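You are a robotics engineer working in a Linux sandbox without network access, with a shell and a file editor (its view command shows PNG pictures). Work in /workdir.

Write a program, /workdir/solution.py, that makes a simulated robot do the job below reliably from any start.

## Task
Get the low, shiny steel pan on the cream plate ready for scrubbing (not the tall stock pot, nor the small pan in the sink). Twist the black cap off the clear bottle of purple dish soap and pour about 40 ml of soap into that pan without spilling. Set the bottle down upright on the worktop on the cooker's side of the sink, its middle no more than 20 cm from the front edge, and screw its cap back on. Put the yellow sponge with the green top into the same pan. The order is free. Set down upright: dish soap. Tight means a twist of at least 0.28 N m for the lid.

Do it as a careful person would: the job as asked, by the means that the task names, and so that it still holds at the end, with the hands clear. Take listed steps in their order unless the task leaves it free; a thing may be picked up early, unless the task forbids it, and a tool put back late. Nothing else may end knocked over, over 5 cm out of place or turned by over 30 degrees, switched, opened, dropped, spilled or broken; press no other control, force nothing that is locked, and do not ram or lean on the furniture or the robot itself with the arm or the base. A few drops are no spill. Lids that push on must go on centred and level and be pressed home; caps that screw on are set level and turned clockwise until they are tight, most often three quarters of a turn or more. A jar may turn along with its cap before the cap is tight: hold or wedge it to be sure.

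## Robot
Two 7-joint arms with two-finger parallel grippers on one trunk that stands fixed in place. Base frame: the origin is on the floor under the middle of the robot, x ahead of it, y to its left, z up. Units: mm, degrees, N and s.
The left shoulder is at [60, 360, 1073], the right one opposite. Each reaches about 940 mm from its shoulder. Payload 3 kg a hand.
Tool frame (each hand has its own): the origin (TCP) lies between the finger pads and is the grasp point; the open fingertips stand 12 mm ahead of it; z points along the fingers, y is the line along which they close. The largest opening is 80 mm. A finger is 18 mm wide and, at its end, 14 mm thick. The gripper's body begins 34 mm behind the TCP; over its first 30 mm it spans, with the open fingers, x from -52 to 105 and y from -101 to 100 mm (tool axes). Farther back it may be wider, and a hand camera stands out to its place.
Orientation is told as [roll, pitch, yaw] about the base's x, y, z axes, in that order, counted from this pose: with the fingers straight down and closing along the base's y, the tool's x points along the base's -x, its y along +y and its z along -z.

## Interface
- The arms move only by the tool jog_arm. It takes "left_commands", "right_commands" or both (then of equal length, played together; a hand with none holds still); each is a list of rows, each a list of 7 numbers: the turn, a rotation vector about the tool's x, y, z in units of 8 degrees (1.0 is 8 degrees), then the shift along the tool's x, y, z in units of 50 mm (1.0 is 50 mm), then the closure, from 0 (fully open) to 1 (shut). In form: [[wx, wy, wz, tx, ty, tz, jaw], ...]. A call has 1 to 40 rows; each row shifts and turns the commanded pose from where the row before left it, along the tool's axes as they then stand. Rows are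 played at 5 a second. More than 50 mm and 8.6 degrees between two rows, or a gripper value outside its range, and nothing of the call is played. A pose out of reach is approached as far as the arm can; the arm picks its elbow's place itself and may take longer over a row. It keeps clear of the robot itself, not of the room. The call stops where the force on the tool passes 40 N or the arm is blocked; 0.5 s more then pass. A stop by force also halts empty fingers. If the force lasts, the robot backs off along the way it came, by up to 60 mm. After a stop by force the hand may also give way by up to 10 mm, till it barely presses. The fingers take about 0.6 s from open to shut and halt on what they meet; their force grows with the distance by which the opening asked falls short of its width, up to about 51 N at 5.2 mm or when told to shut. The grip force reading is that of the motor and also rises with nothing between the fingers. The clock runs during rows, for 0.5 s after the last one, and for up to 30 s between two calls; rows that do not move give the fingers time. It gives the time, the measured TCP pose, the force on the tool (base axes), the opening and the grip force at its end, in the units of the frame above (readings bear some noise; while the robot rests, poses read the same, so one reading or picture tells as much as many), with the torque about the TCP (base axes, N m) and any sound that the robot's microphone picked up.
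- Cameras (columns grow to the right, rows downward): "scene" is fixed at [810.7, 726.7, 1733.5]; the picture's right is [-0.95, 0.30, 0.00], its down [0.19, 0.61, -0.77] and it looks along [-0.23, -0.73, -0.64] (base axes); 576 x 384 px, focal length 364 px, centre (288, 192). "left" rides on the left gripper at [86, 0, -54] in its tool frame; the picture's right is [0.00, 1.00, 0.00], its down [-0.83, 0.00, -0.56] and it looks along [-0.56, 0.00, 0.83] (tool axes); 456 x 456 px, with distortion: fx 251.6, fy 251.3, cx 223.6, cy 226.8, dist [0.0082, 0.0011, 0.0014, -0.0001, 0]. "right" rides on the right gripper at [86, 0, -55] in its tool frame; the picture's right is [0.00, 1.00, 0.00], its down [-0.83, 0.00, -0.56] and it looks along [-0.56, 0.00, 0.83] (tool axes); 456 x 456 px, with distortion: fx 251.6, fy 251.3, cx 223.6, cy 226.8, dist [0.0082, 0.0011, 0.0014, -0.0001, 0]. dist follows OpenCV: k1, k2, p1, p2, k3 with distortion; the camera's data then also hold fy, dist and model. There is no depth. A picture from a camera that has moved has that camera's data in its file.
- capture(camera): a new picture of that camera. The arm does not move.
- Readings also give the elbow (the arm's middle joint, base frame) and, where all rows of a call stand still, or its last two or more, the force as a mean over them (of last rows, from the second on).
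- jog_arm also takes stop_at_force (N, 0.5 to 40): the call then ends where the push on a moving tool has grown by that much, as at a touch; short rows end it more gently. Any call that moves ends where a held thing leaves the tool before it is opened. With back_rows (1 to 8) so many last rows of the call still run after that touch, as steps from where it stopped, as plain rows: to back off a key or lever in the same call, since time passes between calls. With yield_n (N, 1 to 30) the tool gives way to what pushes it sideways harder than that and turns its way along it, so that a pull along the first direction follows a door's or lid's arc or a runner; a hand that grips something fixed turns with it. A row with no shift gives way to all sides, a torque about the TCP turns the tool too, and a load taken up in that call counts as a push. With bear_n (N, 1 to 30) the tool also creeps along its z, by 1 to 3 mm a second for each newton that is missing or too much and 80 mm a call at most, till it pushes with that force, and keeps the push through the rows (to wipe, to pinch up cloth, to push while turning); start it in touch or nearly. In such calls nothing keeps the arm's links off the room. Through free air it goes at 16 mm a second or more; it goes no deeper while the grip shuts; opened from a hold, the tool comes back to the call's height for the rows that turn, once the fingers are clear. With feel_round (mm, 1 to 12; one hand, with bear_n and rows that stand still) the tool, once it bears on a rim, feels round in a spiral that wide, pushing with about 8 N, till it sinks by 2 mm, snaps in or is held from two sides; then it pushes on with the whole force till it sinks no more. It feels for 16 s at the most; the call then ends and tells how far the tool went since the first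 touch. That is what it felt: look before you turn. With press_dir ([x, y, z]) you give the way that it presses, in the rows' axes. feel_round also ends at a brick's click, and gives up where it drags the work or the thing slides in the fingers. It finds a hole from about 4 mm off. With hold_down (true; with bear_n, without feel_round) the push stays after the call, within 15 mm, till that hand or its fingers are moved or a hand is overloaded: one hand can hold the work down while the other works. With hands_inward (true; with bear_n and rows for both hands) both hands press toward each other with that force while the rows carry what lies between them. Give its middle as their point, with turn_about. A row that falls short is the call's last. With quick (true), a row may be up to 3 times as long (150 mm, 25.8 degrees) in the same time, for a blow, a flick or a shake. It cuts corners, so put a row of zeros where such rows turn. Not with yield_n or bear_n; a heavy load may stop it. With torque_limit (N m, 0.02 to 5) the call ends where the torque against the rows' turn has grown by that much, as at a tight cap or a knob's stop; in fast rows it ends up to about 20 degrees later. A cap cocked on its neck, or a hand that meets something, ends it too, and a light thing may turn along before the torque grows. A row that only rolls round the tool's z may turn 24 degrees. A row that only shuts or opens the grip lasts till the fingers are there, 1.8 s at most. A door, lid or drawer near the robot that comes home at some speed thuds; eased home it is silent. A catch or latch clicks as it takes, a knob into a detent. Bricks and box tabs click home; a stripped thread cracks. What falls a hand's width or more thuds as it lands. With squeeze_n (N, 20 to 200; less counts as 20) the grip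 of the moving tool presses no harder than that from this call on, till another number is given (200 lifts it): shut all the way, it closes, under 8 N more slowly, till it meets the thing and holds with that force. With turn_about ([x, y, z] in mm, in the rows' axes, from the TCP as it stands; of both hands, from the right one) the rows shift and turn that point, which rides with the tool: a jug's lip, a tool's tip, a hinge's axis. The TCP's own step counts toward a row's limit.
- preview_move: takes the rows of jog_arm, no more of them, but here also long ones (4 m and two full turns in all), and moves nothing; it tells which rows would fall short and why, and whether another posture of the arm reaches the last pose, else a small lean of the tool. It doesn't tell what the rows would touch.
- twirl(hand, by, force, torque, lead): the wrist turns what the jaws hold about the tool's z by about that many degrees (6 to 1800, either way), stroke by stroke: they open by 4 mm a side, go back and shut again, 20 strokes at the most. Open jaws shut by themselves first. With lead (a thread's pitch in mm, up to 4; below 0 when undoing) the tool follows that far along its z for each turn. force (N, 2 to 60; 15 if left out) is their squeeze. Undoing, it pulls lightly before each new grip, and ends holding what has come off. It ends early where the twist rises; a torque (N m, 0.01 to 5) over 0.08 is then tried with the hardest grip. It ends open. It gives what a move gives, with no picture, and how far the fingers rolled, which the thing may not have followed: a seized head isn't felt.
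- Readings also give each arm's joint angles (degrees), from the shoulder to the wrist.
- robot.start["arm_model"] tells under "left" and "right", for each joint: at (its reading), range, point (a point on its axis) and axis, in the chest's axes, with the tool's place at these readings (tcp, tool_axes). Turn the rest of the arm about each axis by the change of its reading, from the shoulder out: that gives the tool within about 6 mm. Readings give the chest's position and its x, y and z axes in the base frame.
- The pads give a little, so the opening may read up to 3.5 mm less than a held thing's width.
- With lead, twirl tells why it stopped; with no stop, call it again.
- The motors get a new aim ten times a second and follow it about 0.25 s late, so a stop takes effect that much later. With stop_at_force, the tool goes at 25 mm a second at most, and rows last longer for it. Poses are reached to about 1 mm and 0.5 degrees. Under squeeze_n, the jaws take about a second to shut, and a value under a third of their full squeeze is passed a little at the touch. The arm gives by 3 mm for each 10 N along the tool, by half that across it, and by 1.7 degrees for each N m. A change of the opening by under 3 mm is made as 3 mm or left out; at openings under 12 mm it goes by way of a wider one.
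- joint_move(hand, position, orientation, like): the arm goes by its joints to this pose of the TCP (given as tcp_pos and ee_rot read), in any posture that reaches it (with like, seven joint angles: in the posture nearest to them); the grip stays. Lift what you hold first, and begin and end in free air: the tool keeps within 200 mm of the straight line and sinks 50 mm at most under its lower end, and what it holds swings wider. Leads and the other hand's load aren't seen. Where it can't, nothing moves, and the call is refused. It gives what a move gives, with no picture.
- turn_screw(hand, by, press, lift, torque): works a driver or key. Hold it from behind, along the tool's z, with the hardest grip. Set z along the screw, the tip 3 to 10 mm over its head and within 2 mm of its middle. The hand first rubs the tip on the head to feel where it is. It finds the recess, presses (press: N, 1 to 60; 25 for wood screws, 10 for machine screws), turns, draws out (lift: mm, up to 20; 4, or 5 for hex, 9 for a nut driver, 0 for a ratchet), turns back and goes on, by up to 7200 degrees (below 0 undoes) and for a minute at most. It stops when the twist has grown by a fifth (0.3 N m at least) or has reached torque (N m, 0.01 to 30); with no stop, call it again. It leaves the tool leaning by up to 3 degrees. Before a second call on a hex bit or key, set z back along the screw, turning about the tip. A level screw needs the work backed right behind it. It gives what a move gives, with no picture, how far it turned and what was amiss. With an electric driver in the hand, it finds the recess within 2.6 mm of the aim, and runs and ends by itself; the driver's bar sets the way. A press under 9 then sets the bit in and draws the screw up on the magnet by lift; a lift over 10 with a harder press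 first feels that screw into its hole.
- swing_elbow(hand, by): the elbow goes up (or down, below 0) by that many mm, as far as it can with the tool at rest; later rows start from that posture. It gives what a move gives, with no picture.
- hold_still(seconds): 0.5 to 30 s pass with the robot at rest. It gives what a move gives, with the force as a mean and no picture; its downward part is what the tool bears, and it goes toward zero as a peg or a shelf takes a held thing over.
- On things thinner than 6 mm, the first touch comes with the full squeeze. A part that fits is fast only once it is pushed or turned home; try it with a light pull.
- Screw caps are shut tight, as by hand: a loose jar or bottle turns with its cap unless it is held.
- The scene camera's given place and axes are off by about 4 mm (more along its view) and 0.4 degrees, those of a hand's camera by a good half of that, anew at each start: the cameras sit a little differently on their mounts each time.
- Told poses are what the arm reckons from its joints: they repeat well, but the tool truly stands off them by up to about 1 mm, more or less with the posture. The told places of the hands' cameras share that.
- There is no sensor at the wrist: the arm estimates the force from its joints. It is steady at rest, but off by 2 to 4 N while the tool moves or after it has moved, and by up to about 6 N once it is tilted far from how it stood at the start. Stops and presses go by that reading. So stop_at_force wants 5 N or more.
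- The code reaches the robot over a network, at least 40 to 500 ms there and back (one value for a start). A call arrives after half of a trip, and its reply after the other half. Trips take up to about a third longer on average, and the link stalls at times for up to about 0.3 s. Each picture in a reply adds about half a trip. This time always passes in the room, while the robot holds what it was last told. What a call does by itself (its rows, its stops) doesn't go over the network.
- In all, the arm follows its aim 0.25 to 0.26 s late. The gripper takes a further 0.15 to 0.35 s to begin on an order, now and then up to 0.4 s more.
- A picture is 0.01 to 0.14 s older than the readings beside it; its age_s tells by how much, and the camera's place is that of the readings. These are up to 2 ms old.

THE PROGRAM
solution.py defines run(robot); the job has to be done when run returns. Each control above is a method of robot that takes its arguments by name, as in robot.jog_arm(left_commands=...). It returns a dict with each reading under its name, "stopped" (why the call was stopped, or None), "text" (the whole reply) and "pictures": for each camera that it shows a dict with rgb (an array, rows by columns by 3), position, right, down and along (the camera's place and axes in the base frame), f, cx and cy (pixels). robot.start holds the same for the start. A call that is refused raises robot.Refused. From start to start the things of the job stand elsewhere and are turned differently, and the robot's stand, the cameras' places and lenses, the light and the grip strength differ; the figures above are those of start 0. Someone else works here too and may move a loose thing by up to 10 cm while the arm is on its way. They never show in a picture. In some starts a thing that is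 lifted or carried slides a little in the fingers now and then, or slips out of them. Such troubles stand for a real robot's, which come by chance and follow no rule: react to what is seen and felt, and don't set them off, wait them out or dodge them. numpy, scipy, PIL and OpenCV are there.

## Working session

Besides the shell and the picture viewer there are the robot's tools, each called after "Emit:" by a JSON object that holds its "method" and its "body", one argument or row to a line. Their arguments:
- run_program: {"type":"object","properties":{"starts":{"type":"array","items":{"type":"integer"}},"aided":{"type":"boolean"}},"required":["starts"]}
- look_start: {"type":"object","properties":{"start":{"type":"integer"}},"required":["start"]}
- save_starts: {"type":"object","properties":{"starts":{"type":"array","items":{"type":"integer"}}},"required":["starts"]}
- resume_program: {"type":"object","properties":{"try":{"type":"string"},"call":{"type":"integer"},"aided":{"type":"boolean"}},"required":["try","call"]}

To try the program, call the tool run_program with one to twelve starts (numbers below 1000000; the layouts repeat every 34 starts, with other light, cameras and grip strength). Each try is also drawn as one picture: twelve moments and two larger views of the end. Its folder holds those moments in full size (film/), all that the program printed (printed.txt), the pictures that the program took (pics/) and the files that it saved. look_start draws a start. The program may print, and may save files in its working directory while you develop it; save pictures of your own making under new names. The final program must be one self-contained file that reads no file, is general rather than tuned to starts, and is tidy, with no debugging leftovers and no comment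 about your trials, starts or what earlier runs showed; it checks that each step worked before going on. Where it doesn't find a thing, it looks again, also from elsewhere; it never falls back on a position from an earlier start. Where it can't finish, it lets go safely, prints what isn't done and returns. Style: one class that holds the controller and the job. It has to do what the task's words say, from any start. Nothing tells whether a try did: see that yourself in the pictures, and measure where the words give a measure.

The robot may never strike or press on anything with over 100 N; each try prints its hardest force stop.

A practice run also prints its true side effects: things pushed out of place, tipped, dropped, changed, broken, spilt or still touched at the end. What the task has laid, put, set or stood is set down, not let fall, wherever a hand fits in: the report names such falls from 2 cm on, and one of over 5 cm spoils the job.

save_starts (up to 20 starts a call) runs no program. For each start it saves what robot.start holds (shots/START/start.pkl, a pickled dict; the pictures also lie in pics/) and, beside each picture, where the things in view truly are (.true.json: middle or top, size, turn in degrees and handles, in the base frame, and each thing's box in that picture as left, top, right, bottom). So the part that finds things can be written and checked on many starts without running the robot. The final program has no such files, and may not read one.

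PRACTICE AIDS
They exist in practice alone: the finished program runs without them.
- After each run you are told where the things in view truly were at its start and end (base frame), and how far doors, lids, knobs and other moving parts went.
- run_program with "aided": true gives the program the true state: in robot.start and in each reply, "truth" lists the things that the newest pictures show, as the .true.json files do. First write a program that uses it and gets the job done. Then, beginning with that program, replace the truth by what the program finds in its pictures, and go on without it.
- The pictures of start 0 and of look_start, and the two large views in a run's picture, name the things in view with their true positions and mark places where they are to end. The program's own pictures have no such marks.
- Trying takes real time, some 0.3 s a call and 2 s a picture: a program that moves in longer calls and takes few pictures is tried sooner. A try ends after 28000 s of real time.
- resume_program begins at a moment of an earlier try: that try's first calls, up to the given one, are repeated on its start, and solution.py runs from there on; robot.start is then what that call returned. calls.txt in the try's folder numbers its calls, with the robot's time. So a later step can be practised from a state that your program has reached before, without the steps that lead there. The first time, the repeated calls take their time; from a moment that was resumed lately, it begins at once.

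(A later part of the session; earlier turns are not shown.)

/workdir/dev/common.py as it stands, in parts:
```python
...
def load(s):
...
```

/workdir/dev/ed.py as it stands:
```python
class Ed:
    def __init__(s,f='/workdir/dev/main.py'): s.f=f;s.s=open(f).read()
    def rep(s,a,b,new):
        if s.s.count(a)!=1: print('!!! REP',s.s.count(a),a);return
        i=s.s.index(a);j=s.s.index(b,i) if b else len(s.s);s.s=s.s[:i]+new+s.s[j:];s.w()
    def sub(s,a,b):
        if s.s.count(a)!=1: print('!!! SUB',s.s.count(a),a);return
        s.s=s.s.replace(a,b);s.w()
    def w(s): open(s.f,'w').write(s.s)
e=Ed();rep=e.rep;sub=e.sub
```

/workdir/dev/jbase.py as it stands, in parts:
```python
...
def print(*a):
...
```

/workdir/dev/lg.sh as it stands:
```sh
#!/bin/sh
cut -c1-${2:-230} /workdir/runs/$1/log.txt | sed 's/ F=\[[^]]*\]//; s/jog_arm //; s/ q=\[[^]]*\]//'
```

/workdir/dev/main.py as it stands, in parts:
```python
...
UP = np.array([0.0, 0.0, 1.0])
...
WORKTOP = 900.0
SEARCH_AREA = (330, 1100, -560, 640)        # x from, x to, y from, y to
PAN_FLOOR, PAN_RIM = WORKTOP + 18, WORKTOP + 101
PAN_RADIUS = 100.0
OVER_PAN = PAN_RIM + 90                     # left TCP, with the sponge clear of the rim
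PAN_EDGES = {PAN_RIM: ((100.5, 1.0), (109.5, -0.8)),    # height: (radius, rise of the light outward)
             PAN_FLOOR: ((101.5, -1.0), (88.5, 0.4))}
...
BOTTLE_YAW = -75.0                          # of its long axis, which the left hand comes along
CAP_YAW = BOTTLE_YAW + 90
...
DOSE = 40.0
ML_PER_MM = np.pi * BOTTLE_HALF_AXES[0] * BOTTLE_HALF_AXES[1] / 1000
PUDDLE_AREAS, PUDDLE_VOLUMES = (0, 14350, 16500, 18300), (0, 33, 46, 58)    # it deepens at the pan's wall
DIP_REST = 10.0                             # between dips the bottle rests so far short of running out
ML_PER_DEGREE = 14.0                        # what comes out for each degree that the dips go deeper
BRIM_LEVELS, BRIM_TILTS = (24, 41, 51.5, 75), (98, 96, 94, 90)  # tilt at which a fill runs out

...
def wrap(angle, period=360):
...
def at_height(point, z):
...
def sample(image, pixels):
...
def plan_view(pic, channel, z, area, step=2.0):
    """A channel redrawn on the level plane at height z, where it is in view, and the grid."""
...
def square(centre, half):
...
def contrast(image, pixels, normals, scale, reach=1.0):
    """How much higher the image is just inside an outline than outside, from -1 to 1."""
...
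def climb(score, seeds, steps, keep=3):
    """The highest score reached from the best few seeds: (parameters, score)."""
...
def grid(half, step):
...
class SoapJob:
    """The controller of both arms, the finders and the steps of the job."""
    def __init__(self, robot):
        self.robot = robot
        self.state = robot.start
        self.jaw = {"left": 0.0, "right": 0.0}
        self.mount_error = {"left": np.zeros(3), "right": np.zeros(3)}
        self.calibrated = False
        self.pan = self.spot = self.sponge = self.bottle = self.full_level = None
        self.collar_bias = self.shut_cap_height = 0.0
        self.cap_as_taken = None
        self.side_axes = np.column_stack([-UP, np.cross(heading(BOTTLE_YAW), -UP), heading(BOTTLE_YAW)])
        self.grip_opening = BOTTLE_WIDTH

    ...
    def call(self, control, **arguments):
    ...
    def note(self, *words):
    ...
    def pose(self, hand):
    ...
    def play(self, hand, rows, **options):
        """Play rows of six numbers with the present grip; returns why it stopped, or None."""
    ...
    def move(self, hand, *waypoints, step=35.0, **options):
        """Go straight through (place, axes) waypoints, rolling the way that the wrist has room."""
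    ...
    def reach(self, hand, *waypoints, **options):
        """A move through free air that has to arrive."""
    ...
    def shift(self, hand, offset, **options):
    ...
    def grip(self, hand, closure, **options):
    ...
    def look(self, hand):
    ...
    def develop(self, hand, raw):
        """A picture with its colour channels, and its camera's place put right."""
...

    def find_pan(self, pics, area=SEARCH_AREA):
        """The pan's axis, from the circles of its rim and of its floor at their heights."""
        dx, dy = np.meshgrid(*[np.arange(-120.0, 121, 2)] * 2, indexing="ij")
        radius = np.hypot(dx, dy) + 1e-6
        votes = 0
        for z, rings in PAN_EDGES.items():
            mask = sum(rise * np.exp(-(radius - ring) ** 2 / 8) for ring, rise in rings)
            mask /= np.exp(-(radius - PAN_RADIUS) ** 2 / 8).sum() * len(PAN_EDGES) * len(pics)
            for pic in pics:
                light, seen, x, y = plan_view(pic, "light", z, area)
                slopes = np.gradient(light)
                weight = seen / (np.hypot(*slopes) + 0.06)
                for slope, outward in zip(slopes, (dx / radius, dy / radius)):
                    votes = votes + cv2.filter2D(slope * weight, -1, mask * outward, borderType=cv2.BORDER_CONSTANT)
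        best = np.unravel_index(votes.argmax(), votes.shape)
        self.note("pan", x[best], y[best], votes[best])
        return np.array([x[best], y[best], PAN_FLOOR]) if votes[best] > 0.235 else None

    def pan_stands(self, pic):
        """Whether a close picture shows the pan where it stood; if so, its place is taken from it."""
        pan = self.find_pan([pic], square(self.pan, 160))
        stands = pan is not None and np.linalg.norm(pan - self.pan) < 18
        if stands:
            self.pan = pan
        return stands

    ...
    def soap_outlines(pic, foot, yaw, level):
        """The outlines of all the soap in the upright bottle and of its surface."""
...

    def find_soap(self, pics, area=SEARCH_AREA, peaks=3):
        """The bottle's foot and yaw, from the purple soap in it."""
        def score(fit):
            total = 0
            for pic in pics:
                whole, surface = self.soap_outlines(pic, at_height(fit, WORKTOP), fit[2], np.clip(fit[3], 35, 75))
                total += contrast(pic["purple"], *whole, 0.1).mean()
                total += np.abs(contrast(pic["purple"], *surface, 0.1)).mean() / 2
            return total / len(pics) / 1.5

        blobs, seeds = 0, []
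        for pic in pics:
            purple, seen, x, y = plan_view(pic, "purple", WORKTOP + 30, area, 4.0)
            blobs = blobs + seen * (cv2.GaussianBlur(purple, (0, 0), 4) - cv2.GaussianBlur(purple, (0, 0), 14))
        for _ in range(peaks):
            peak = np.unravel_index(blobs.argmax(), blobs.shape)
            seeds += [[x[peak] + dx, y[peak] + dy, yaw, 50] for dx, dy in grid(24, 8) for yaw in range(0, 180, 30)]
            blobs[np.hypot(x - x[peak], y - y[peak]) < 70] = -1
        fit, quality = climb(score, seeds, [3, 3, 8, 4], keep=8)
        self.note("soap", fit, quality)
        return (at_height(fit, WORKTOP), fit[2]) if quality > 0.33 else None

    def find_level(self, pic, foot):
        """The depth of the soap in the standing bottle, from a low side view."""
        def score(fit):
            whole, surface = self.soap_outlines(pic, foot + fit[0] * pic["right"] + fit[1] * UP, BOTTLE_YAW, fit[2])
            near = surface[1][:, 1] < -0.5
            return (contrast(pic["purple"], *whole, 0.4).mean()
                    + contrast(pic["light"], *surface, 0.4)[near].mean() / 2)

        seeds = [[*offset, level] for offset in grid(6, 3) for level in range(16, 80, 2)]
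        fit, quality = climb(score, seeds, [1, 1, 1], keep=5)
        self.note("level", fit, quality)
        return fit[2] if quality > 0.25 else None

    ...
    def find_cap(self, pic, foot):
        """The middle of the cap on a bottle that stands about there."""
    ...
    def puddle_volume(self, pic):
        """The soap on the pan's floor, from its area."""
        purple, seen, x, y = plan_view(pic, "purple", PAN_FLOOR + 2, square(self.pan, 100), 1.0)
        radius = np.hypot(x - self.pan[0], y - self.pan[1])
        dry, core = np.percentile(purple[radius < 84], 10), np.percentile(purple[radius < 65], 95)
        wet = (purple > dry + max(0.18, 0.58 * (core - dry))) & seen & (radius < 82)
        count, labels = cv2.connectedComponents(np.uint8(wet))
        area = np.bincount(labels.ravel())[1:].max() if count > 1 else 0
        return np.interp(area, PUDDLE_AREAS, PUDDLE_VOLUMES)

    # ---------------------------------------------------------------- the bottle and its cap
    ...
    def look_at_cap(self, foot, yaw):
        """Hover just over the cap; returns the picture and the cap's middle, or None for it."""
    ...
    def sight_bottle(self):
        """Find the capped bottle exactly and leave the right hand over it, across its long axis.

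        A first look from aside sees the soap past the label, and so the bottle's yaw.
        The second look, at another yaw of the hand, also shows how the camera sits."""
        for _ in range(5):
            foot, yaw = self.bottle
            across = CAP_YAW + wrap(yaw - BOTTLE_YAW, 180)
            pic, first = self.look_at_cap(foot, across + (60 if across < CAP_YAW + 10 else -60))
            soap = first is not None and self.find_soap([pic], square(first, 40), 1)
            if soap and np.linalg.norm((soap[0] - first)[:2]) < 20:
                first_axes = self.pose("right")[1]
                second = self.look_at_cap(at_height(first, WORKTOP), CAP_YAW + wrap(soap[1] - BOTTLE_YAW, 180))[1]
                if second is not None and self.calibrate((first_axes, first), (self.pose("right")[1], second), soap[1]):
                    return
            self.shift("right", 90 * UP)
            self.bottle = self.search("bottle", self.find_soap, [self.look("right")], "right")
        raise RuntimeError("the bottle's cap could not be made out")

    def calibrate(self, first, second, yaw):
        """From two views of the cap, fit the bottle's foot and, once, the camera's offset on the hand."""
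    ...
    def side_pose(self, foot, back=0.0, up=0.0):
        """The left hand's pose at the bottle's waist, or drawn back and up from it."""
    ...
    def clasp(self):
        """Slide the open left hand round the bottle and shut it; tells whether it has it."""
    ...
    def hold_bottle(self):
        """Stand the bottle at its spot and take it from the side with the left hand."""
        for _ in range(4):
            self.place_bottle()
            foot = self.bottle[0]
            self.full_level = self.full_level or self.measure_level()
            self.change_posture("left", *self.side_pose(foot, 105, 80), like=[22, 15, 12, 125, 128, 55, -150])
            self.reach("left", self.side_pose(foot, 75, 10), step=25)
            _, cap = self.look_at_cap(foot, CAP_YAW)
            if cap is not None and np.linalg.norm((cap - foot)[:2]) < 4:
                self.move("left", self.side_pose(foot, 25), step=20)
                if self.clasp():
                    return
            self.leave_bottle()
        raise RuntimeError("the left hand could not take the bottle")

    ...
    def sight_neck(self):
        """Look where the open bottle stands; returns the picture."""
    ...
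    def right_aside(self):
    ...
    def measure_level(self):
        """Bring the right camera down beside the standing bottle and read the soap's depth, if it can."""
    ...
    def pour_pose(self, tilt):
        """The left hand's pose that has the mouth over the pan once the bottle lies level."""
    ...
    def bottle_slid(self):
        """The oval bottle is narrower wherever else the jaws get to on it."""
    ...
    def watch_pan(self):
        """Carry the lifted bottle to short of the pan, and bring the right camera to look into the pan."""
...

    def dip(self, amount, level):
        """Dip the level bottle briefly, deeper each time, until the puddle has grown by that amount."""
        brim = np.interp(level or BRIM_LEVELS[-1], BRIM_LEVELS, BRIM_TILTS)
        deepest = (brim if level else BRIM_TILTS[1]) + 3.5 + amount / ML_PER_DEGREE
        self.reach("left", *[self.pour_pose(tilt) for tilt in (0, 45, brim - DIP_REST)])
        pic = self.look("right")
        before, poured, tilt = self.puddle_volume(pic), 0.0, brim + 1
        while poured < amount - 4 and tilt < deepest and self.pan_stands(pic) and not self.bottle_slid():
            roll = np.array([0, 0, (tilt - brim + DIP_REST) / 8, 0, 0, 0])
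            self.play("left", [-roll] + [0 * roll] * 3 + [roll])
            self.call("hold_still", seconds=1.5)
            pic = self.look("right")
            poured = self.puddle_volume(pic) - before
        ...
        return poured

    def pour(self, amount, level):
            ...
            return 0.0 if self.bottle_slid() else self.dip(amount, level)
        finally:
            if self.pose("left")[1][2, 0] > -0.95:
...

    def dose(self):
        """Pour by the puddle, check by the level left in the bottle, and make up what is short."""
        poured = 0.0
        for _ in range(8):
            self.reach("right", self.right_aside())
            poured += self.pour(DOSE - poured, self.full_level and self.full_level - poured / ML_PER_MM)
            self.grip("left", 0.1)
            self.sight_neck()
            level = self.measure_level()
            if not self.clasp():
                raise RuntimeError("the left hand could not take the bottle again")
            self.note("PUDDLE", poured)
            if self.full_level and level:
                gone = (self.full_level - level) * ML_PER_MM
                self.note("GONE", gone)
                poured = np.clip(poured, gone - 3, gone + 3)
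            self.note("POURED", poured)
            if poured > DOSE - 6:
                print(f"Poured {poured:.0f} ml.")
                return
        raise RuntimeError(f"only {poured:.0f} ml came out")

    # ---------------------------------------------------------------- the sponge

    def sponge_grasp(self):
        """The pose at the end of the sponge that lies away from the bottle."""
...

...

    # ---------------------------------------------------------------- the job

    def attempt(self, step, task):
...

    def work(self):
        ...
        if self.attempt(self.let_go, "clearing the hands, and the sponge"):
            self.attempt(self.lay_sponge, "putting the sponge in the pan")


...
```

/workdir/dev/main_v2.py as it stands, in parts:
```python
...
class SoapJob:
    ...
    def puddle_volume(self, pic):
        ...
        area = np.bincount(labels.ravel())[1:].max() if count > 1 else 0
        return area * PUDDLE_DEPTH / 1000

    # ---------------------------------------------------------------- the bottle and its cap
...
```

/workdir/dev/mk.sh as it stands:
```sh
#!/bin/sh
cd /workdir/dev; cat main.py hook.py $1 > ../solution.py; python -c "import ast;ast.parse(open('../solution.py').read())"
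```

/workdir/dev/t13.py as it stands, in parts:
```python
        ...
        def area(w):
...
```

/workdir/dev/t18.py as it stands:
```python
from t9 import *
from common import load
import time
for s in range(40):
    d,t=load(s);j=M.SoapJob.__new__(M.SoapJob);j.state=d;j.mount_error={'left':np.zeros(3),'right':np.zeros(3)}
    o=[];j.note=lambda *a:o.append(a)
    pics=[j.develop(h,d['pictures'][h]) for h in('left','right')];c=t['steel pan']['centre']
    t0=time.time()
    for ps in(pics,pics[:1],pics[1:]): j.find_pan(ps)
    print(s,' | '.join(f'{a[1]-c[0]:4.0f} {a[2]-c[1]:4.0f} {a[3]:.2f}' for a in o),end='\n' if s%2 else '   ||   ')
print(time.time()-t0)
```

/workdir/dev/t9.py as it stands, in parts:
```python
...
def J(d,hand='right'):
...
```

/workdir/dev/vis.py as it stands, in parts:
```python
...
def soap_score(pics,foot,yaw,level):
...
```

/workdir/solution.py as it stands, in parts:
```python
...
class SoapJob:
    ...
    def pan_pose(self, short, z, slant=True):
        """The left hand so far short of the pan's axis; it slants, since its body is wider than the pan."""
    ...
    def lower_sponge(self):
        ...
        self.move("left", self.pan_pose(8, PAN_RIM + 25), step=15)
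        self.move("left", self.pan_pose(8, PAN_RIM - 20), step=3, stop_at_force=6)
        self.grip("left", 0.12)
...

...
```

```bash
cd /workdir/dev; python - <<'E'
from ed import *
rep('    def find_pan(self','    def pan_stands','''    def find_pan(self, pics, area=SEARCH_AREA):
        """The pan's axis, from the circles of its rim and of its floor at their heights."""
        dx, dy = np.meshgrid(*[np.arange(-120.0, 121, 2)] * 2, indexing="ij")
        radius = np.hypot(dx, dy) + 1e-6
        votes = dict.fromkeys(PAN_EDGES, 0)
        for pic, (z, rings) in product(pics, PAN_EDGES.items()):
            mask = sum(rise * np.exp(-(radius - ring) ** 2 / 8) for ring, rise in rings)
            mask /= np.exp(-(radius - PAN_RADIUS) ** 2 / 8).sum() * len(pics)
            light, seen, x, y = plan_view(pic, "light", z, area)
            slopes = np.gradient(light)
            weight = seen / (np.hypot(*slopes) + 0.06)
            for slope, outward in zip(slopes, (dx / radius, dy / radius)):
                votes[z] += cv2.filter2D(slope * weight, -1, mask * outward, borderType=cv2.BORDER_CONSTANT)
        score = (votes[PAN_RIM] + np.abs(votes[PAN_FLOOR])) / 2     # the floor mirrors light or dark
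        best = np.unravel_index(score.argmax(), score.shape)
        self.note("pan", x[best], y[best], score[best])
        return np.array([x[best], y[best], PAN_FLOOR]) if score[best] > 0.255 else None

''')
rep('PUDDLE_AREAS, PUD','BRIM_LEVELS,','''PUDDLE_DEPTH = 2.3                          # the soap lies on steel at least so thick
DIP_REST = 10.0                             # between dips the bottle rests so far short of running out
DIP_YIELD = 0.105                           # ml a dip for each mm that the bottle was filled, once it runs
''')
sub("        return np.interp(area, PUDDLE_AREAS, PUDDLE_VOLUMES)\n","        return area * PUDDLE_DEPTH / 1000\n")
sub('"""The soap on the pan\'s floor, from its area."""','"""The least soap that lies on the pan\'s floor, from its area."""')
sub("        self.cap_as_taken = None\n","        self.cap_as_taken = None\n        self.poured, self.dip_depth = 0.0, 1.0\n")
sub('''            self.full_level = self.full_level or self.measure_level()
''','''            self.full_level = self.full_level or self.measure_level()
            if self.full_level is None:
                continue
''')
sub('raise RuntimeError("the left hand could not take the bottle")','raise RuntimeError("the left hand could not take the bottle" if self.full_level else "its fill can\'t be seen")')
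rep("    def dip(self","        finally:",'''    def dip(self):
        """Dip the level bottle briefly past its brim, deeper each time, until the dose is nearly out."""
        rest = np.interp(self.full_level, BRIM_LEVELS, BRIM_TILTS) - DIP_REST
        enough = DOSE - 2.5 - 0.1 * (DOSE - self.poured)
        self.reach("left", *[self.pour_pose(tilt) for tilt in (0, 45, rest)])
        while self.dip_depth < 11:
            pic = self.look("right")
            self.poured = max(self.poured, self.puddle_volume(pic))
            self.note("dip", self.dip_depth, self.poured, self.puddle_volume(pic))
            if self.poured > enough or self.bottle_slid() or not self.pan_stands(pic):
                return
            roll = np.array([0, 0, (DIP_REST + self.dip_depth) / 8, 0, 0, 0])
            self.play("left", [-roll] + [0 * roll] * 3 + [roll])
            self.call("hold_still", seconds=1.5)
            if self.poured > 4 or self.dip_depth > 4.5:
                self.poured += DIP_YIELD * self.full_level
            self.dip_depth += 0.5 if self.poured < 2 else 0.3

    def pour(self):
        """Lift the bottle, pour unless it slides in the jaws, and stand it at its spot again."""
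        foot = self.bottle[0]
        try:
            self.move("left", self.side_pose(foot, up=44), step=12)
            if not self.bottle_slid():
                self.watch_pan()
            if not self.bottle_slid():
                self.dip()
''')
rep("    def dose(self):","    # ---------------------------------------------------------------- the sponge",'''    def dose(self):
        """Pour, measure by the level left in the bottle, and make up what is short."""
        for _ in range(10):
            self.reach("right", self.right_aside())
            self.pour()
            self.grip("left", 0.1)
            self.sight_neck()
            level = self.measure_level()
            if not self.clasp():
                raise RuntimeError("the left hand could not take the bottle again")
            self.note("PUDDLE", self.poured)
            if level and self.poured:
                self.poured = max(self.full_level - level, 0.0) * ML_PER_MM
                self.note("GONE", self.poured)
            if self.poured > DOSE - 4:
                print(f"Poured {self.poured:.0f} ml.")
                return
        raise RuntimeError(f"only {self.poured:.0f} ml came out")

''')
sub('''    # ---------------------------------------------------------------- the job
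''','''    def put_sponge_back(self):
        """Lay a sponge that is still in the hand down where it was."""
        if self.jaw["left"] > 0.3:
            (now, held_axes), (place, axes) = self.pose("left"), self.sponge_grasp()
            self.move("left", (at_height(now, max(now[2], OVER_PAN)), held_axes), (at_height(place, OVER_PAN), axes))
            self.move("left", (place, axes), step=10, stop_at_force=8)
            self.grip("left", 0)
            self.shift("left", 200 * UP)

    # ---------------------------------------------------------------- the job
''')
sub('''            self.attempt(self.lay_sponge, "putting the sponge in the pan")
''','''            if not self.attempt(self.lay_sponge, "putting the sponge in the pan"):
                self.attempt(self.put_sponge_back, "laying the sponge down")
''')
E
sed -i 's/dip \\(\[0-9.\]\*\\)0\* \/\\1:\//dip \\([0-9.]*\\)0 \\([0-9]*\\)[.0-9]* \\([0-9]*\\)[.0-9]*\/\\1:\\2(\\3)\//' sm.sh; cat sm.sh; sh mk.sh; python t18.py | tail -3
```

```text
!!! REP 2 PUDDLE_AREAS, PUD
#!/bin/sh
# short summary of the pour and events in each run
for d in /workdir/runs/$1_start*; do echo "== $(basename $d)"
grep -E "dip [0-9]|PUDDLE|GONE|level \[|proud|HEARD|left the|slip" $d/log.txt | sed 's/ F=\[[^]]*\]//; s/jog_arm //; s/ q=\[[^]]*\]//; s/^ *//; s/level \[\(.*\)\] .*/L[\1]/; s/dip \([0-9.]*\)0 \([0-9]*\)[.0-9]* \([0-9]*\)[.0-9]*/\1:\2(\3)/' | cut -c1-220 | tr '\n' ' ' | tr -s ' '; echo; done
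36   -1    1 0.34 |   -1   -5 0.46 |    1    3 0.46   ||   37   -3   -3 0.44 |    1   -7 0.46 |   -3   -1 0.56
38   -3   -1 0.51 |   -1   -1 0.54 |   -5   -1 0.54   ||   39   -1   -1 0.40 |    3   -1 0.51 |   -5   -3 0.51
0.35413122177124023
```

```bash
cd /workdir/dev; python - <<'E'
from ed import *
rep('PUDDLE_AREAS, PUDDLE_VOLUMES =','BRIM_LEVELS,','''PUDDLE_DEPTH = 2.3                          # the soap lies on steel at least so thick
DIP_REST = 10.0                             # between dips the bottle rests so far short of running out
DIP_YIELD = 0.105                           # ml a dip for each mm that the bottle was filled, once it runs
''')
E
sh mk.sh; python -m pyflakes main.py 2>&1 | head; sed -n 17,50p main.py; grep -n "ML_PER_DEGREE\|PUDDLE_AREAS" main.py
```

```text
python3.13: No module named pyflakes
UP = np.array([0.0, 0.0, 1.0])
FINGERS_DOWN = np.diag([-1.0, 1.0, -1.0])
ROLL_SENSE = {"left": -1, "right": 1}       # how a roll about the tool's z turns the last joint
LEFT_SHOULDER = np.array([60.0, 360.0, 0.0])

WORKTOP = 900.0
SEARCH_AREA = (330, 1100, -560, 640)        # x from, x to, y from, y to
PAN_FLOOR, PAN_RIM = WORKTOP + 18, WORKTOP + 101
PAN_RADIUS = 100.0
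OVER_PAN = PAN_RIM + 90                     # left TCP, with the sponge clear of the rim
PAN_EDGES = {PAN_RIM: ((100.5, 1.0), (109.5, -0.8)),    # height: (radius, rise of the light outward)
             PAN_FLOOR: ((101.5, -1.0), (88.5, 0.4))}

BOTTLE_HALF_AXES = (48.7, 29.6)             # of the oval cavity
BOTTLE_WIDTH = 59.0                         # as the jaws read it
COLLAR, CAP_MIDDLE, MOUTH = 270.0, 289.0, 303.0     # heights above the bottle's foot
CAP_RADIUS = 17.0
CAP_GRIP = CAP_MIDDLE + 2                   # right TCP above the foot, holding the shut cap
BOTTLE_YAW = -75.0                          # of its long axis, which the left hand comes along
CAP_YAW = BOTTLE_YAW + 90
GRIP_HEIGHT, GRIP_SETBACK = 148.0, 16.0     # left TCP above the foot and short of the axis
THREAD_LEAD, CAP_TORQUE = 4.0, 0.42
SPONGE_COLOURS = {"green": 0.15, "yellow": 0.42}
SPONGE_PINCH = 42.0                         # the jaws' opening on the 60 mm wide foam

DOSE = 40.0
ML_PER_MM = np.pi * BOTTLE_HALF_AXES[0] * BOTTLE_HALF_AXES[1] / 1000
PUDDLE_DEPTH = 2.3                          # the soap lies on steel at least so thick
DIP_REST = 10.0                             # between dips the bottle rests so far short of running out
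DIP_YIELD = 0.105                           # ml a dip for each mm that the bottle was filled, once it runs
BRIM_LEVELS, BRIM_TILTS = (24, 41, 51.5, 75), (98, 96, 94, 90)  # tilt at which a fill runs out


def heading(yaw):
```

Emit:
{"method": "run_program", "body": {
  "starts": [17,23,24,25,26,27],
  "aided": true
}}

```text
start 17: the program ran to its end; ended at 311 s after 140 calls; force stops 0; side effects: none; picture: runs/020_start17/film.png
truly, at the start (base frame, mm): dish soap bottle middle [664.0, -257.0, 1051.0], turned 0.0 degrees; steel pan middle [895.0, -13.0, 956.0], turned -90.0 degrees; sink bench top [660.0, 30.0, 900.0], turned -90.0 degrees; sponge middle [588.0, 183.0, 916.0]; lid middle [664.0, -257.0, 1189.0], turned 0.0 degrees
truly, at the end (base frame, mm): dish soap bottle middle [630.0, -236.0, 1051.0], turned -77.0 degrees; steel pan middle [895.0, -13.0, 956.0], turned -90.0 degrees; sink bench top [660.0, 30.0, 900.0], turned -90.0 degrees; sponge middle [889.0, -13.0, 931.0]; lid middle [630.0, -236.0, 1190.0], turned -163.0 degrees; spoon middle [725.0, -60.0, 904.0], turned -70.0 degrees; stock pot middle [910.0, 278.0, 1047.0], turned -46.0 degrees; dinner plate middle [893.0, -16.0, 912.0], turned -90.0 degrees; dinner plate middle [895.0, 252.0, 919.0], turned -90.0 degrees; dinner plate middle [895.0, 252.0, 912.0], turned -90.0 degrees
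truly, parts that move: cold tap turns from 0 (shut) to 90 (open) degrees: 0 at the start, 0 to 0 on the way, 0 at the end; tap spout turns from -70 (shut) to 70 (open) degrees: 22 at the start, 22 to 22 on the way, 22 at the end
Poured 39 ml.
t 311.1 calls 140 pics 33

start 23: the program ran to its end; ended at 326 s after 146 calls; force stops 0; side effects: none; picture: runs/020_start23/film.png
truly, at the start (base frame, mm): dish soap bottle middle [662.0, -177.0, 1051.0], turned 104.0 degrees; steel pan middle [895.0, 37.0, 956.0], turned -90.0 degrees; sink bench top [660.0, 80.0, 900.0], turned -90.0 degrees; sponge middle [602.0, -21.0, 916.0]; lid middle [662.0, -177.0, 1189.0], turned 104.0 degrees
truly, at the end (base frame, mm): dish soap bottle middle [636.0, -186.0, 1051.0], turned 105.0 degrees; steel pan middle [895.0, 37.0, 956.0], turned -90.0 degrees; sink bench top [660.0, 80.0, 900.0], turned -90.0 degrees; sponge middle [887.0, 42.0, 931.0]; lid middle [636.0, -186.0, 1190.0], turned 18.0 degrees; spoon middle [725.0, -10.0, 904.0], turned -70.0 degrees; stock pot middle [910.0, 328.0, 1047.0], turned -46.0 degrees; dinner plate middle [893.0, 34.0, 912.0], turned -90.0 degrees; dinner plate middle [895.0, 302.0, 919.0], turned -90.0 degrees; dinner plate middle [895.0, 302.0, 912.0], turned -90.0 degrees
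truly, parts that move: cold tap turns from 0 (shut) to 90 (open) degrees: 0 at the start, 0 to 0 on the way, 0 at the end
Poured 40 ml.
t 326.0 calls 146 pics 35

start 24: the program ran to its end; ended at 376 s after 141 calls; force stops 0; side effects: sponge was let fall 2 cm into its place; picture: runs/020_start24/film.png
truly, at the start (base frame, mm): dish soap bottle middle [575.0, -209.0, 1051.0], turned 84.0 degrees; steel pan middle [795.0, 37.0, 956.0], turned -90.0 degrees; sink bench top [560.0, 80.0, 900.0], turned -90.0 degrees; sponge middle [499.0, 303.0, 916.0]; lid middle [575.0, -209.0, 1189.0], turned 84.0 degrees
truly, at the end (base frame, mm): dish soap bottle middle [540.0, -185.0, 1051.0], turned 106.0 degrees; steel pan middle [795.0, 37.0, 956.0], turned -90.0 degrees; sink bench top [560.0, 80.0, 900.0], turned -90.0 degrees; sponge middle [787.0, 43.0, 931.0]; lid middle [540.0, -185.0, 1190.0], turned 20.0 degrees; spoon middle [625.0, -10.0, 904.0], turned -70.0 degrees; stock pot middle [810.0, 328.0, 1047.0], turned -46.0 degrees; dinner plate middle [793.0, 34.0, 912.0], turned -90.0 degrees; dinner plate middle [795.0, 302.0, 919.0], turned -90.0 degrees; dinner plate middle [795.0, 302.0, 912.0], turned -90.0 degrees
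truly, parts that move: cold tap turns from 0 (shut) to 90 (open) degrees: 0 at the start, 0 to 0 on the way, 0 at the end
Poured 40 ml.
t 375.8 calls 141 pics 34

start 25: the program ran to its end; ended at 257 s after 122 calls; force stops 0; side effects: sponge was let fall 2 cm into its place; picture: runs/020_start25/film.png
truly, at the start (base frame, mm): dish soap bottle middle [611.0, -188.0, 1051.0], turned -15.0 degrees; steel pan middle [845.0, 37.0, 956.0], turned -90.0 degrees; sink bench top [610.0, 80.0, 900.0], turned -90.0 degrees; sponge middle [566.0, 309.0, 916.0]; lid middle [611.0, -188.0, 1189.0], turned -15.0 degrees
truly, at the end (base frame, mm): dish soap bottle middle [586.0, -187.0, 1051.0], turned -73.0 degrees; steel pan middle [845.0, 37.0, 956.0], turned -90.0 degrees; sink bench top [610.0, 80.0, 900.0], turned -90.0 degrees; sponge middle [832.0, 44.0, 931.0]; lid middle [586.0, -187.0, 1190.0], turned -158.0 degrees; spoon middle [675.0, -10.0, 904.0], turned -70.0 degrees; stock pot middle [860.0, 328.0, 1047.0], turned -46.0 degrees; dinner plate middle [843.0, 34.0, 912.0], turned -90.0 degrees; dinner plate middle [845.0, 302.0, 919.0], turned -90.0 degrees; dinner plate middle [845.0, 302.0, 912.0], turned -90.0 degrees
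truly, parts that move: cold tap turns from 0 (shut) to 90 (open) degrees: 0 at the start, 0 to 0 on the way, 0 at the end
Poured 40 ml.
t 257.2 calls 122 pics 31

start 26: the program ran to its end; ended at 134 s after 89 calls; force stops 0; side effects: none; picture: runs/020_start26/film.png
truly, at the start (base frame, mm): dish soap bottle middle [630.0, -180.0, 1051.0], turned -90.0 degrees; steel pan middle [845.0, 37.0, 956.0], turned -90.0 degrees; sink bench top [610.0, 80.0, 900.0], turned -90.0 degrees; sponge middle [574.0, 49.0, 916.0]; lid middle [630.0, -180.0, 1189.0], turned -90.0 degrees
truly, at the end (base frame, mm): dish soap bottle middle [588.0, -184.0, 1051.0], turned -74.0 degrees; steel pan middle [845.0, 37.0, 956.0], turned -90.0 degrees; sink bench top [610.0, 80.0, 900.0], turned -90.0 degrees; sponge middle [827.0, 44.0, 930.0]; lid middle [588.0, -184.0, 1189.0], turned -74.0 degrees; spoon middle [675.0, -10.0, 904.0], turned -70.0 degrees; stock pot middle [860.0, 328.0, 1047.0], turned -46.0 degrees; dinner plate middle [843.0, 34.0, 912.0], turned -90.0 degrees; dinner plate middle [845.0, 302.0, 919.0], turned -90.0 degrees; dinner plate middle [845.0, 302.0, 912.0], turned -90.0 degrees
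truly, parts that move: cold tap turns from 0 (shut) to 90 (open) degrees: 0 at the start, 0 to 0 on the way, 0 at the end
Not done: placing the bottle and pouring (the bottle would not stand at its spot).
t 133.9 calls 89 pics 18

start 27: the program ran to its end; ended at 340 s after 147 calls; force stops 0; side effects: none; picture: runs/020_start27/film.png
truly, at the start (base frame, mm): dish soap bottle middle [561.0, -179.0, 1051.0], turned -66.0 degrees; steel pan middle [795.0, 37.0, 956.0], turned -90.0 degrees; sink bench top [560.0, 80.0, 900.0], turned -90.0 degrees; sponge middle [492.0, 131.0, 916.0]; lid middle [561.0, -179.0, 1189.0], turned -66.0 degrees
truly, at the end (base frame, mm): dish soap bottle middle [533.0, -181.0, 1051.0], turned -85.0 degrees; steel pan middle [795.0, 37.0, 956.0], turned -90.0 degrees; sink bench top [560.0, 80.0, 900.0], turned -90.0 degrees; sponge middle [782.0, 44.0, 931.0]; lid middle [533.0, -181.0, 1190.0], turned -174.0 degrees; spoon middle [625.0, -10.0, 904.0], turned -70.0 degrees; stock pot middle [810.0, 328.0, 1047.0], turned -46.0 degrees; dinner plate middle [793.0, 34.0, 912.0], turned -90.0 degrees; dinner plate middle [795.0, 302.0, 919.0], turned -90.0 degrees; dinner plate middle [795.0, 302.0, 912.0], turned -90.0 degrees
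truly, parts that move: cold tap turns from 0 (shut) to 90 (open) degrees: 0 at the start, 0 to 0 on the way, 0 at the end
Poured 41 ml.
t 339.8 calls 147 pics 36
```

```bash
cd /workdir/dev; ./sm.sh 020 | cut -c1-700; grep -E "^ +(soap|cap|mount|truth dish)" ../runs/020_start26/log.txt | tr -s ' ' | head -40; cat > t24.py <<'E'
from t9 import *
import sys
fs=sorted(glob.glob(f'../runs/{sys.argv[1]}/c*look_at_cap.pkl'))[:8]
ims=[cv2.resize(pickle.load(open(f,'rb'))['pic']['rgb'][20:300,90:370,::-1],(336,336)) for f in fs]
cv2.imwrite('m1.png',np.vstack([np.hstack(ims[:4]),np.hstack(ims[4:8])]))
E
python t24.py 020_start26
```

```text
== 020_start17
L[-1.04 0.01 45.15] 1.0:0(0) 1.5:0(0) 2.0:2(2) 2.3:5(5) 2.6:9(5) 2.9:14(11) 3.2:19(15) 3.5:24(20) 3.8:28(24) 4.1:33(26) L[-1.42 -0.39 38.21] PUDDLE 33.66 GONE 31.45 4.1:31(25) 4.4:36(29) 4.7:40(33) L[-0.63 0.09 36.47] PUDDLE 40.93 GONE 39.31 proud [0.01 0.47 1.94] 
== 020_start23
L[ 0.17 -2.43 54.9 ] 1.0:0(0) 1.5:0(0) 2.0:0(0) 2.5:0(0) 3.0:0(0) 3.5:1(1) 4.0:2(2) 4.3:5(5) 4.6:11(10) 4.9:16(10) 5.2:22(10) 5.5:28(21) 5.8:34(26) L[-0.41 -2.5 47.29] PUDDLE 34.11 GONE 34.47 5.8:34(25) 6.1:40(29) L[-0.48 -2.01 46.06] PUDDLE 40.23 GONE 40.04 proud [-0.22 -0.12 2.59] 
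== 020_start24
L[-1.62 -1.88 56.92] 1.0:0(0) 1.5:0(0) 2.0:0(0) 2.5:0(0) 3.0:1(1) 3.5:3(3) 3.8:9(9) 4.1:15(9) 4.4:21(17) 4.7:27(22) 5.0:33(26) L[-1.89 -1.86 50.23] PUDDLE 33.52 GONE 30.26 5.0:30(25) 5.3:36(25) 5.6:42(30) L[-2.34 -2.17 48.12] PUDDLE 42.21 GONE 39.83 proud [-0.31 0.27 3.2 ] 
== 020_start25
L[-1.55 -2.42 51.71] 1.0:0(0) 1.5:0(0) 2.0:0(0) 2.5:1(1) 3.0:2(2) 3.3:2(2) 3.6:3(3) 3.9:11(11) 4.2:16(11) 4.5:21(10) 4.8:27(23) 5.1:32(26) 5.4:38(30) L[-2.53 -2.37 42.82] PUDDLE 38.21 GONE 40.28 proud [0.28 0.01 3.7 ] [112] pick_sponge l t=236.8 p=[558.0, 343.8, 926.6] r=[-0.3, -12.0, -79.1] o=41.1 !! stopped in row 1 (left hand): the held thing left the tool; the commanded pose is now the measured one 
== 020_start26
[10] place_bottle r t=16.8 p=[588.6, -187.2, 1195.5] r=[0.0, 0.0, 15.1] o=0.0 !! stopped in row 3 (right hand): the held thing left the tool; the commanded pose is now the measured one 
== 020_start27
L[ 3.54 -2.79 57.12] 1.0:0(0) 1.5:0(0) 2.0:0(0) 2.5:0(0) 3.0:2(2) 3.3:4(4) 3.6:10(8) 3.9:16(13) 4.2:22(16) 4.5:28(19) 4.8:34(23) L[ 2.11 -2.66 50.99] PUDDLE 34.09 GONE 27.74 4.8:27(22) 5.1:33(28) 5.4:39(31) L[ 1.24 -3.04 48.04] PUDDLE 39.74 GONE 41.11 proud [-0.04 0.1 4.39] 
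 soap [ 628.83 -182.77 93.89 32.72] 0.47
 truth dish soap bottle [630.0, -180.0, 1051.0] -90.00 0
 cap [ 630.61 -183.03 1191.45] 0.59
 soap [ 633.81 -182.81 84.97 44.03] 0.63
 cap [ 631.46 -181.89 1189.39] 0.58
 mount [ 631.85 -183.07 0.5 1.14 -1.42] [-0. 0. -1.03 0. -0. 1.03]
 truth dish soap bottle [611.0, -182.0, 1052.0] -75.00 1
 truth dish soap bottle [608.0, -183.0, 1051.0] -75.00 0
 cap [ 609.9 -185. 1189.37] 0.53
 soap [ 638.99 -167. 106.29 34.38] 0.34
 soap [ 613.83 -183.91 100.52 42.76] 0.66
 cap [ 609.9 -185.43 1190.18] 0.60
 soap [ 611.18 -184.96 104.64 48.67] 0.63
 cap [ 610.45 -185.28 1187.59] 0.67
 truth dish soap bottle [586.0, -183.0, 1051.0] -74.00 0
 cap [ 588.38 -185.79 1190.45] 0.62
 soap [ 585.69 -173.27 128.35 44.58] 0.49
 cap [ 586.5 -186.21 1190.19] 0.58
 truth dish soap bottle [590.0, -184.0, 1051.0] -98.00 0
 cap [ 591.7 -187.52 1190.31] 0.60
 soap [ 593.61 -186.16 80.92 45.45] 0.78
 cap [ 592.1 -187.19 1187.17] 0.57
 truth dish soap bottle [586.0, -183.0, 1051.0] -74.00 0
 cap [ 587.94 -186.22 1190.45] 0.61
 soap [ 584.94 -174.89 128.85 45.86] 0.49
 cap [ 585.84 -186.42 1190.37] 0.59
 truth dish soap bottle [593.0, -183.0, 1051.0] -98.00 0
 cap [ 595.01 -186.5 1190.22] 0.62
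 soap [ 596.84 -185.46 81.54 45.81] 0.78
 cap [ 594.99 -186.45 1187.1 ] 0.59
 truth dish soap bottle [588.0, -184.0, 1051.0] -74.00 0
```

View /workdir/dev/m1.png

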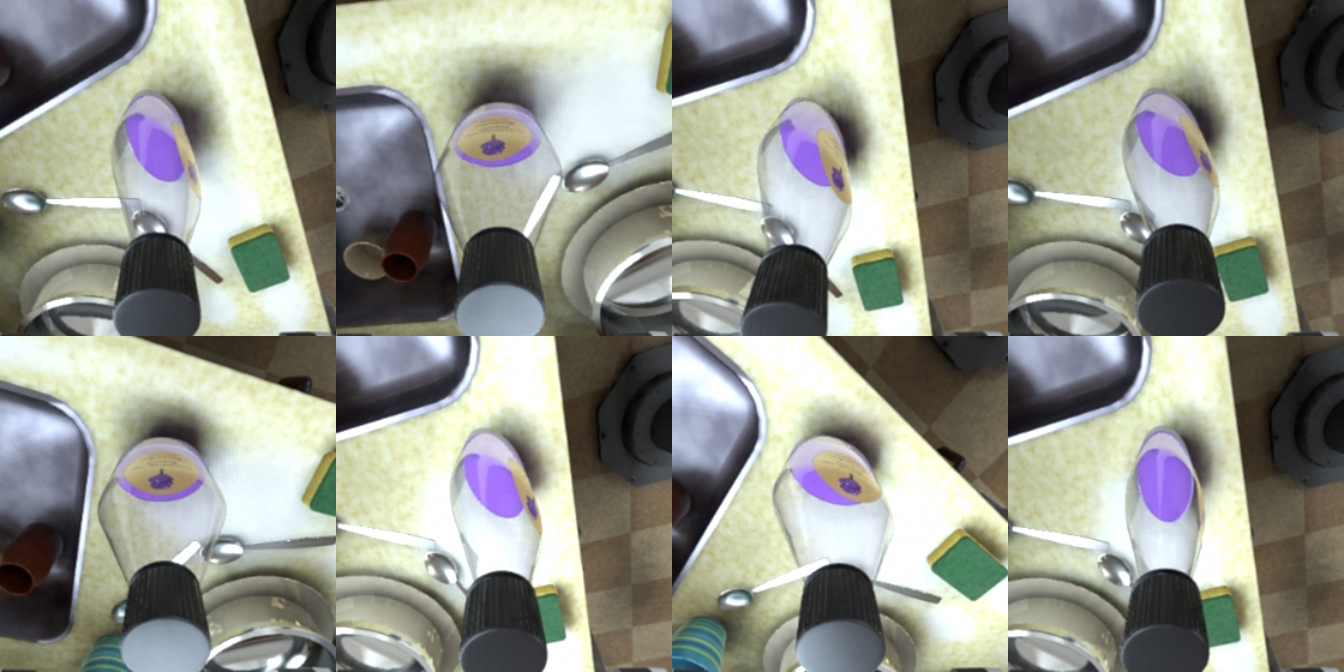

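```bash
cd /workdir/dev; cat > t25.py <<'E'
from t9 import *
import sys,os
from multiprocessing import Pool
M.SoapJob.note=lambda s,*a:0
def yawfit(j,pic,foot,mode):
    def score(fit):
        whole,surface=j.soap_outlines(pic,foot+[fit[2],fit[3],0],fit[0],np.clip(fit[1],35,65))
        a=M.contrast(pic['purple'],*whole,.1);b=np.abs(M.contrast(pic['purple'],*surface,.1))
        pen=(fit[2]**2+fit[3]**2)/1200
        if mode==0: return (a.mean()+b.mean()/2)/1.5-pen
        if mode==1: return (a.mean()+b.mean())/2-pen
        lab=lambda px:sample_ok(pic,px)
        wa,wb=lab(whole),lab(surface)
        return ((a*wa).sum()+(b*wb).sum()/2)/(wa.sum()+wb.sum()/2+20)-pen
    return M.climb(score,[[y,l,0,0] for y in range(0,180,8) for l in(42,50,58)],[4,4,2,2],keep=4)
def sample_ok(pic,o):
    px,n=o
    return (np.minimum(M.sample(pic['yellow'],px+2*n),M.sample(pic['yellow'],px-2*n))<.12)*1.
def one(f):
    d=pickle.load(open(f,'rb'));j,p=J(d)
    t=d['truth'].get('dish soap bottle')
    if not t or d['last']['left_tcp_pos'][2]<1200 or d['last']['right_opening']<60: return None
    cap=j.find_cap(p,M.at_height(j.pose('right')[0],900))
    if cap is None: return None
    ax=j.pose('right')[1];hy=np.degrees(np.arctan2(ax[1,1],ax[0,1]))
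    view=abs(M.wrap(hy-t['yaw'],180));foot=M.at_height(cap,900)
    old=j.find_soap([p],M.square(cap,40),1)
    out=[view,M.wrap(old[1]-t['yaw'],180) if old else np.nan]
    for m in(0,1,2):
        fit,q=yawfit(j,p,foot,m);out+=[M.wrap(fit[0]-t['yaw'],180),q]
    return out
if __name__=='__main__':
    fs=[f for g in('014','015','019','020') for f in sorted(glob.glob(f'../runs/{g}_*/c0[01]*look_at_cap.pkl'))]
    a=np.array([r for r in Pool(os.cpu_count()).map(one,fs) if r]);np.save('/tmp/yaw.npy',a)
    for lo,hi in((0,15),(15,35),(35,50),(50,70),(70,91)):
        b=a[(a[:,0]>=lo)&(a[:,0]<hi)]
        if len(b): print(lo,hi,len(b),' | '.join(f'rms {np.sqrt(np.nanmean(b[:,i]**2)):.1f} max {np.nanmax(abs(b[:,i])):.0f}'+(f' q>{b[:,i+1].min():.2f}' if i>1 else '') for i in(1,2,4,6)))
E
nproc; time python t25.py
```

```text
2
0 15 55 rms 5.1 max 9 | rms 3.1 max 8 q>0.55 | rms 2.9 max 9 q>0.55 | rms 3.3 max 8 q>0.47
15 35 4 rms 19.3 max 27 | rms 3.5 max 7 q>0.49 | rms 2.5 max 5 q>0.52 | rms 3.6 max 7 q>0.49
50 70 53 rms 6.7 max 23 | rms 3.2 max 7 q>0.52 | rms 2.8 max 6 q>0.53 | rms 3.1 max 7 q>0.47
70 91 9 rms 9.0 max 13 | rms 1.4 max 3 q>0.71 | rms 0.9 max 2 q>0.71 | rms 1.4 max 3 q>0.62
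real	1m2.350s
user	1m59.588s
sys	0m0.335s
```

```bash
cd /workdir/dev; python - <<'E'
from ed import *
rep('    def find_soap(self','    def find_level','''    def soap_score(self, pic, foot, yaw, level):
        whole, surface = self.soap_outlines(pic, foot, yaw, np.clip(level, 35, 70))
        return (contrast(pic["purple"], *whole, 0.1).mean() + np.abs(contrast(pic["purple"], *surface, 0.1)).mean()) / 2

    def find_soap(self, pics):
        """The bottle's foot and yaw, roughly, from the purple soap in it."""
        def score(fit):
            return np.mean([self.soap_score(pic, at_height(fit, WORKTOP), *fit[2:]) for pic in pics])

        blobs, seeds = 0, []
        for pic in pics:
            purple, seen, x, y = plan_view(pic, "purple", WORKTOP + 30, SEARCH_AREA, 4.0)
            blobs = blobs + seen * (cv2.GaussianBlur(purple, (0, 0), 4) - cv2.GaussianBlur(purple, (0, 0), 14))
        for _ in range(3):
            peak = np.unravel_index(blobs.argmax(), blobs.shape)
            seeds += [[x[peak] + dx, y[peak] + dy, yaw, 50] for dx, dy in grid(24, 8) for yaw in range(0, 180, 30)]
            blobs[np.hypot(x - x[peak], y - y[peak]) < 70] = -1
        fit, quality = climb(score, seeds, [3, 3, 8, 4], keep=8)
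        self.note("soap", fit, quality)
        return (at_height(fit, WORKTOP), fit[2]) if quality > 0.33 else None

    def find_yaw(self, pic, cap):
        """The yaw of the bottle that stands under this cap."""
        def score(fit):
            return self.soap_score(pic, at_height(cap[:2] + fit[2:], WORKTOP), *fit[:2]) - fit[2:] @ fit[2:] / 1200

        seeds = [[yaw, level, 0, 0] for yaw in range(0, 180, 8) for level in (42, 50, 58)]
        fit, quality = climb(score, seeds, [4, 4, 2, 2], keep=4)
        self.note("yaw", fit, quality)
        return fit[0] if quality > 0.35 else None

''')
sub('''            soap = first is not None and self.find_soap([pic], square(first, 40), 1)
            if soap and np.linalg.norm((soap[0] - first)[:2]) < 20:
                first_axes = self.pose("right")[1]
                second = self.look_at_cap(at_height(first, WORKTOP), CAP_YAW + wrap(soap[1] - BOTTLE_YAW, 180))[1]
                if second is not None and self.calibrate((first_axes, first), (self.pose("right")[1], second), soap[1]):
''','''            yaw = None if first is None else self.find_yaw(pic, first)
            if yaw is not None:
                first_axes = self.pose("right")[1]
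                second = self.look_at_cap(at_height(first, WORKTOP), CAP_YAW + wrap(yaw - BOTTLE_YAW, 180))[1]
                if second is not None and self.calibrate((first_axes, first), (self.pose("right")[1], second), yaw):
''')
E
sh mk.sh; cat > t26.py <<'E'
from t9 import *
from common import load
from multiprocessing import Pool
def one(s):
    d,t=load(s);j=M.SoapJob.__new__(M.SoapJob);j.state=d;j.mount_error={'left':np.zeros(3),'right':np.zeros(3)}
    o=[];j.note=lambda *a:o.append(a)
    pics=[j.develop(h,d['pictures'][h]) for h in('left','right')];b=t['dish soap bottle'];j.find_soap(pics);f,q=o[0][1:]
    return f"{s}: {f[0]-b['centre'][0]:.0f} {f[1]-b['centre'][1]:.0f} {M.wrap(f[2]-b['yaw'],180):.0f}d {q:.2f}"
print(' | '.join(Pool(2).map(one,range(40))))
E
python t26.py; ./lg.sh 020_start26 220 | sed -n 8,24p
```

```text
0: -2 -3 1d 0.52 | 1: -1 -3 1d 0.62 | 2: 1 -0 -1d 0.59 | 3: 0 -1 -1d 0.52 | 4: -1 -0 -3d 0.62 | 5: -0 -1 -1d 0.55 | 6: -6 0 -0d 0.41 | 7: -1 -0 3d 0.57 | 8: 0 2 -0d 0.40 | 9: 0 -4 3d 0.61 | 10: -5 1 -1d 0.51 | 11: -3 1 1d 0.59 | 12: 2 -4 -0d 0.46 | 13: 0 3 10d 0.58 | 14: 1 -2 -2d 0.53 | 15: 0 -1 3d 0.53 | 16: 3 3 -0d 0.45 | 17: 3 -2 -3d 0.46 | 18: 3 1 2d 0.52 | 19: 0 -2 1d 0.47 | 20: 0 -2 1d 0.60 | 21: 1 -1 1d 0.56 | 22: 1 -1 -1d 0.58 | 23: 3 -0 -0d 0.66 | 24: -3 -0 1d 0.44 | 25: 0 -4 -2d 0.70 | 26: -1 -3 3d 0.47 | 27: -2 3 3d 0.53 | 28: 3 -3 3d 0.42 | 29: -5 1 -1d 0.44 | 30: -0 1 2d 0.52 | 31: -1 -0 3d 0.53 | 32: 1 -3 -0d 0.49 | 33: -3 -1 -2d 0.48 | 34: -3 2 0d 0.50 | 35: -2 -2 0d 0.61 | 36: -4 2 3d 0.58 | 37: -1 -1 -4d 0.43 | 38: -4 1 -1d 0.64 | 39: 1 -0 -4d 0.41
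          truth dish soap bottle [630.0, -180.0, 1051.0] -90.00 0
          truth steel pan [845.0, 37.0, 956.0] -90.00 2
          truth sponge [574.0, 49.0, 916.0] None None
          truth lid [630.0, -180.0, 1189.0] -90.00 0
       cap [ 630.61 -183.03 1191.45] 0.59
       soap [ 633.81 -182.81   84.97   44.03] 0.63
[4] look_at_cap r t=9.5 p=[630.6, -182.5, 1230.5] r=[0.0, 0.1, -5.3] o=80.0  
[5] look_at_cap capture right #2
       cap [ 631.46 -181.89 1189.39] 0.58
       mount [ 631.85 -183.07    0.5     1.14   -1.42] [-0.    0.   -1.03  0.   -0.    1.03]
[6] place_bottle r t=10.8 p=[631.7, -183.6, 1230.3] r=[0.0, 0.1, -5.0] o=80.0  
[7] place_bottle r t=13.0 p=[631.8, -183.4, 1189.3] r=[0.0, 0.1, -5.0] o=80.0  
[8] place_bottle r t=14.5 p=[631.8, -183.3, 1189.4] r=[0.0, 0.1, -5.0] o=33.0  
[9] place_bottle r t=16.0 p=[588.7, -187.0, 1205.0] r=[0.0, -0.2, 15.1] o=26.6  
[10] place_bottle r t=16.8 p=[588.6, -187.2, 1195.5] r=[0.0, 0.0, 15.1] o=0.0 !! stopped in row 3 (right hand): the held thing left the tool; the commanded pose
          truth dish soap bottle [611.0, -182.0, 1052.0] -75.00 1
          truth lid [613.0, -181.0, 1190.0] -75.00 1
```

```bash
cd /workdir/dev; python - <<'E'
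from ed import *
sub("self.pan_pose(8, PAN_RIM - 20), step=3","self.pan_pose(8, PAN_RIM - 27), step=3")
E
sh mk.sh; grep -c "PAN_RIM - 27" ../solution.py
```

```text
1
```

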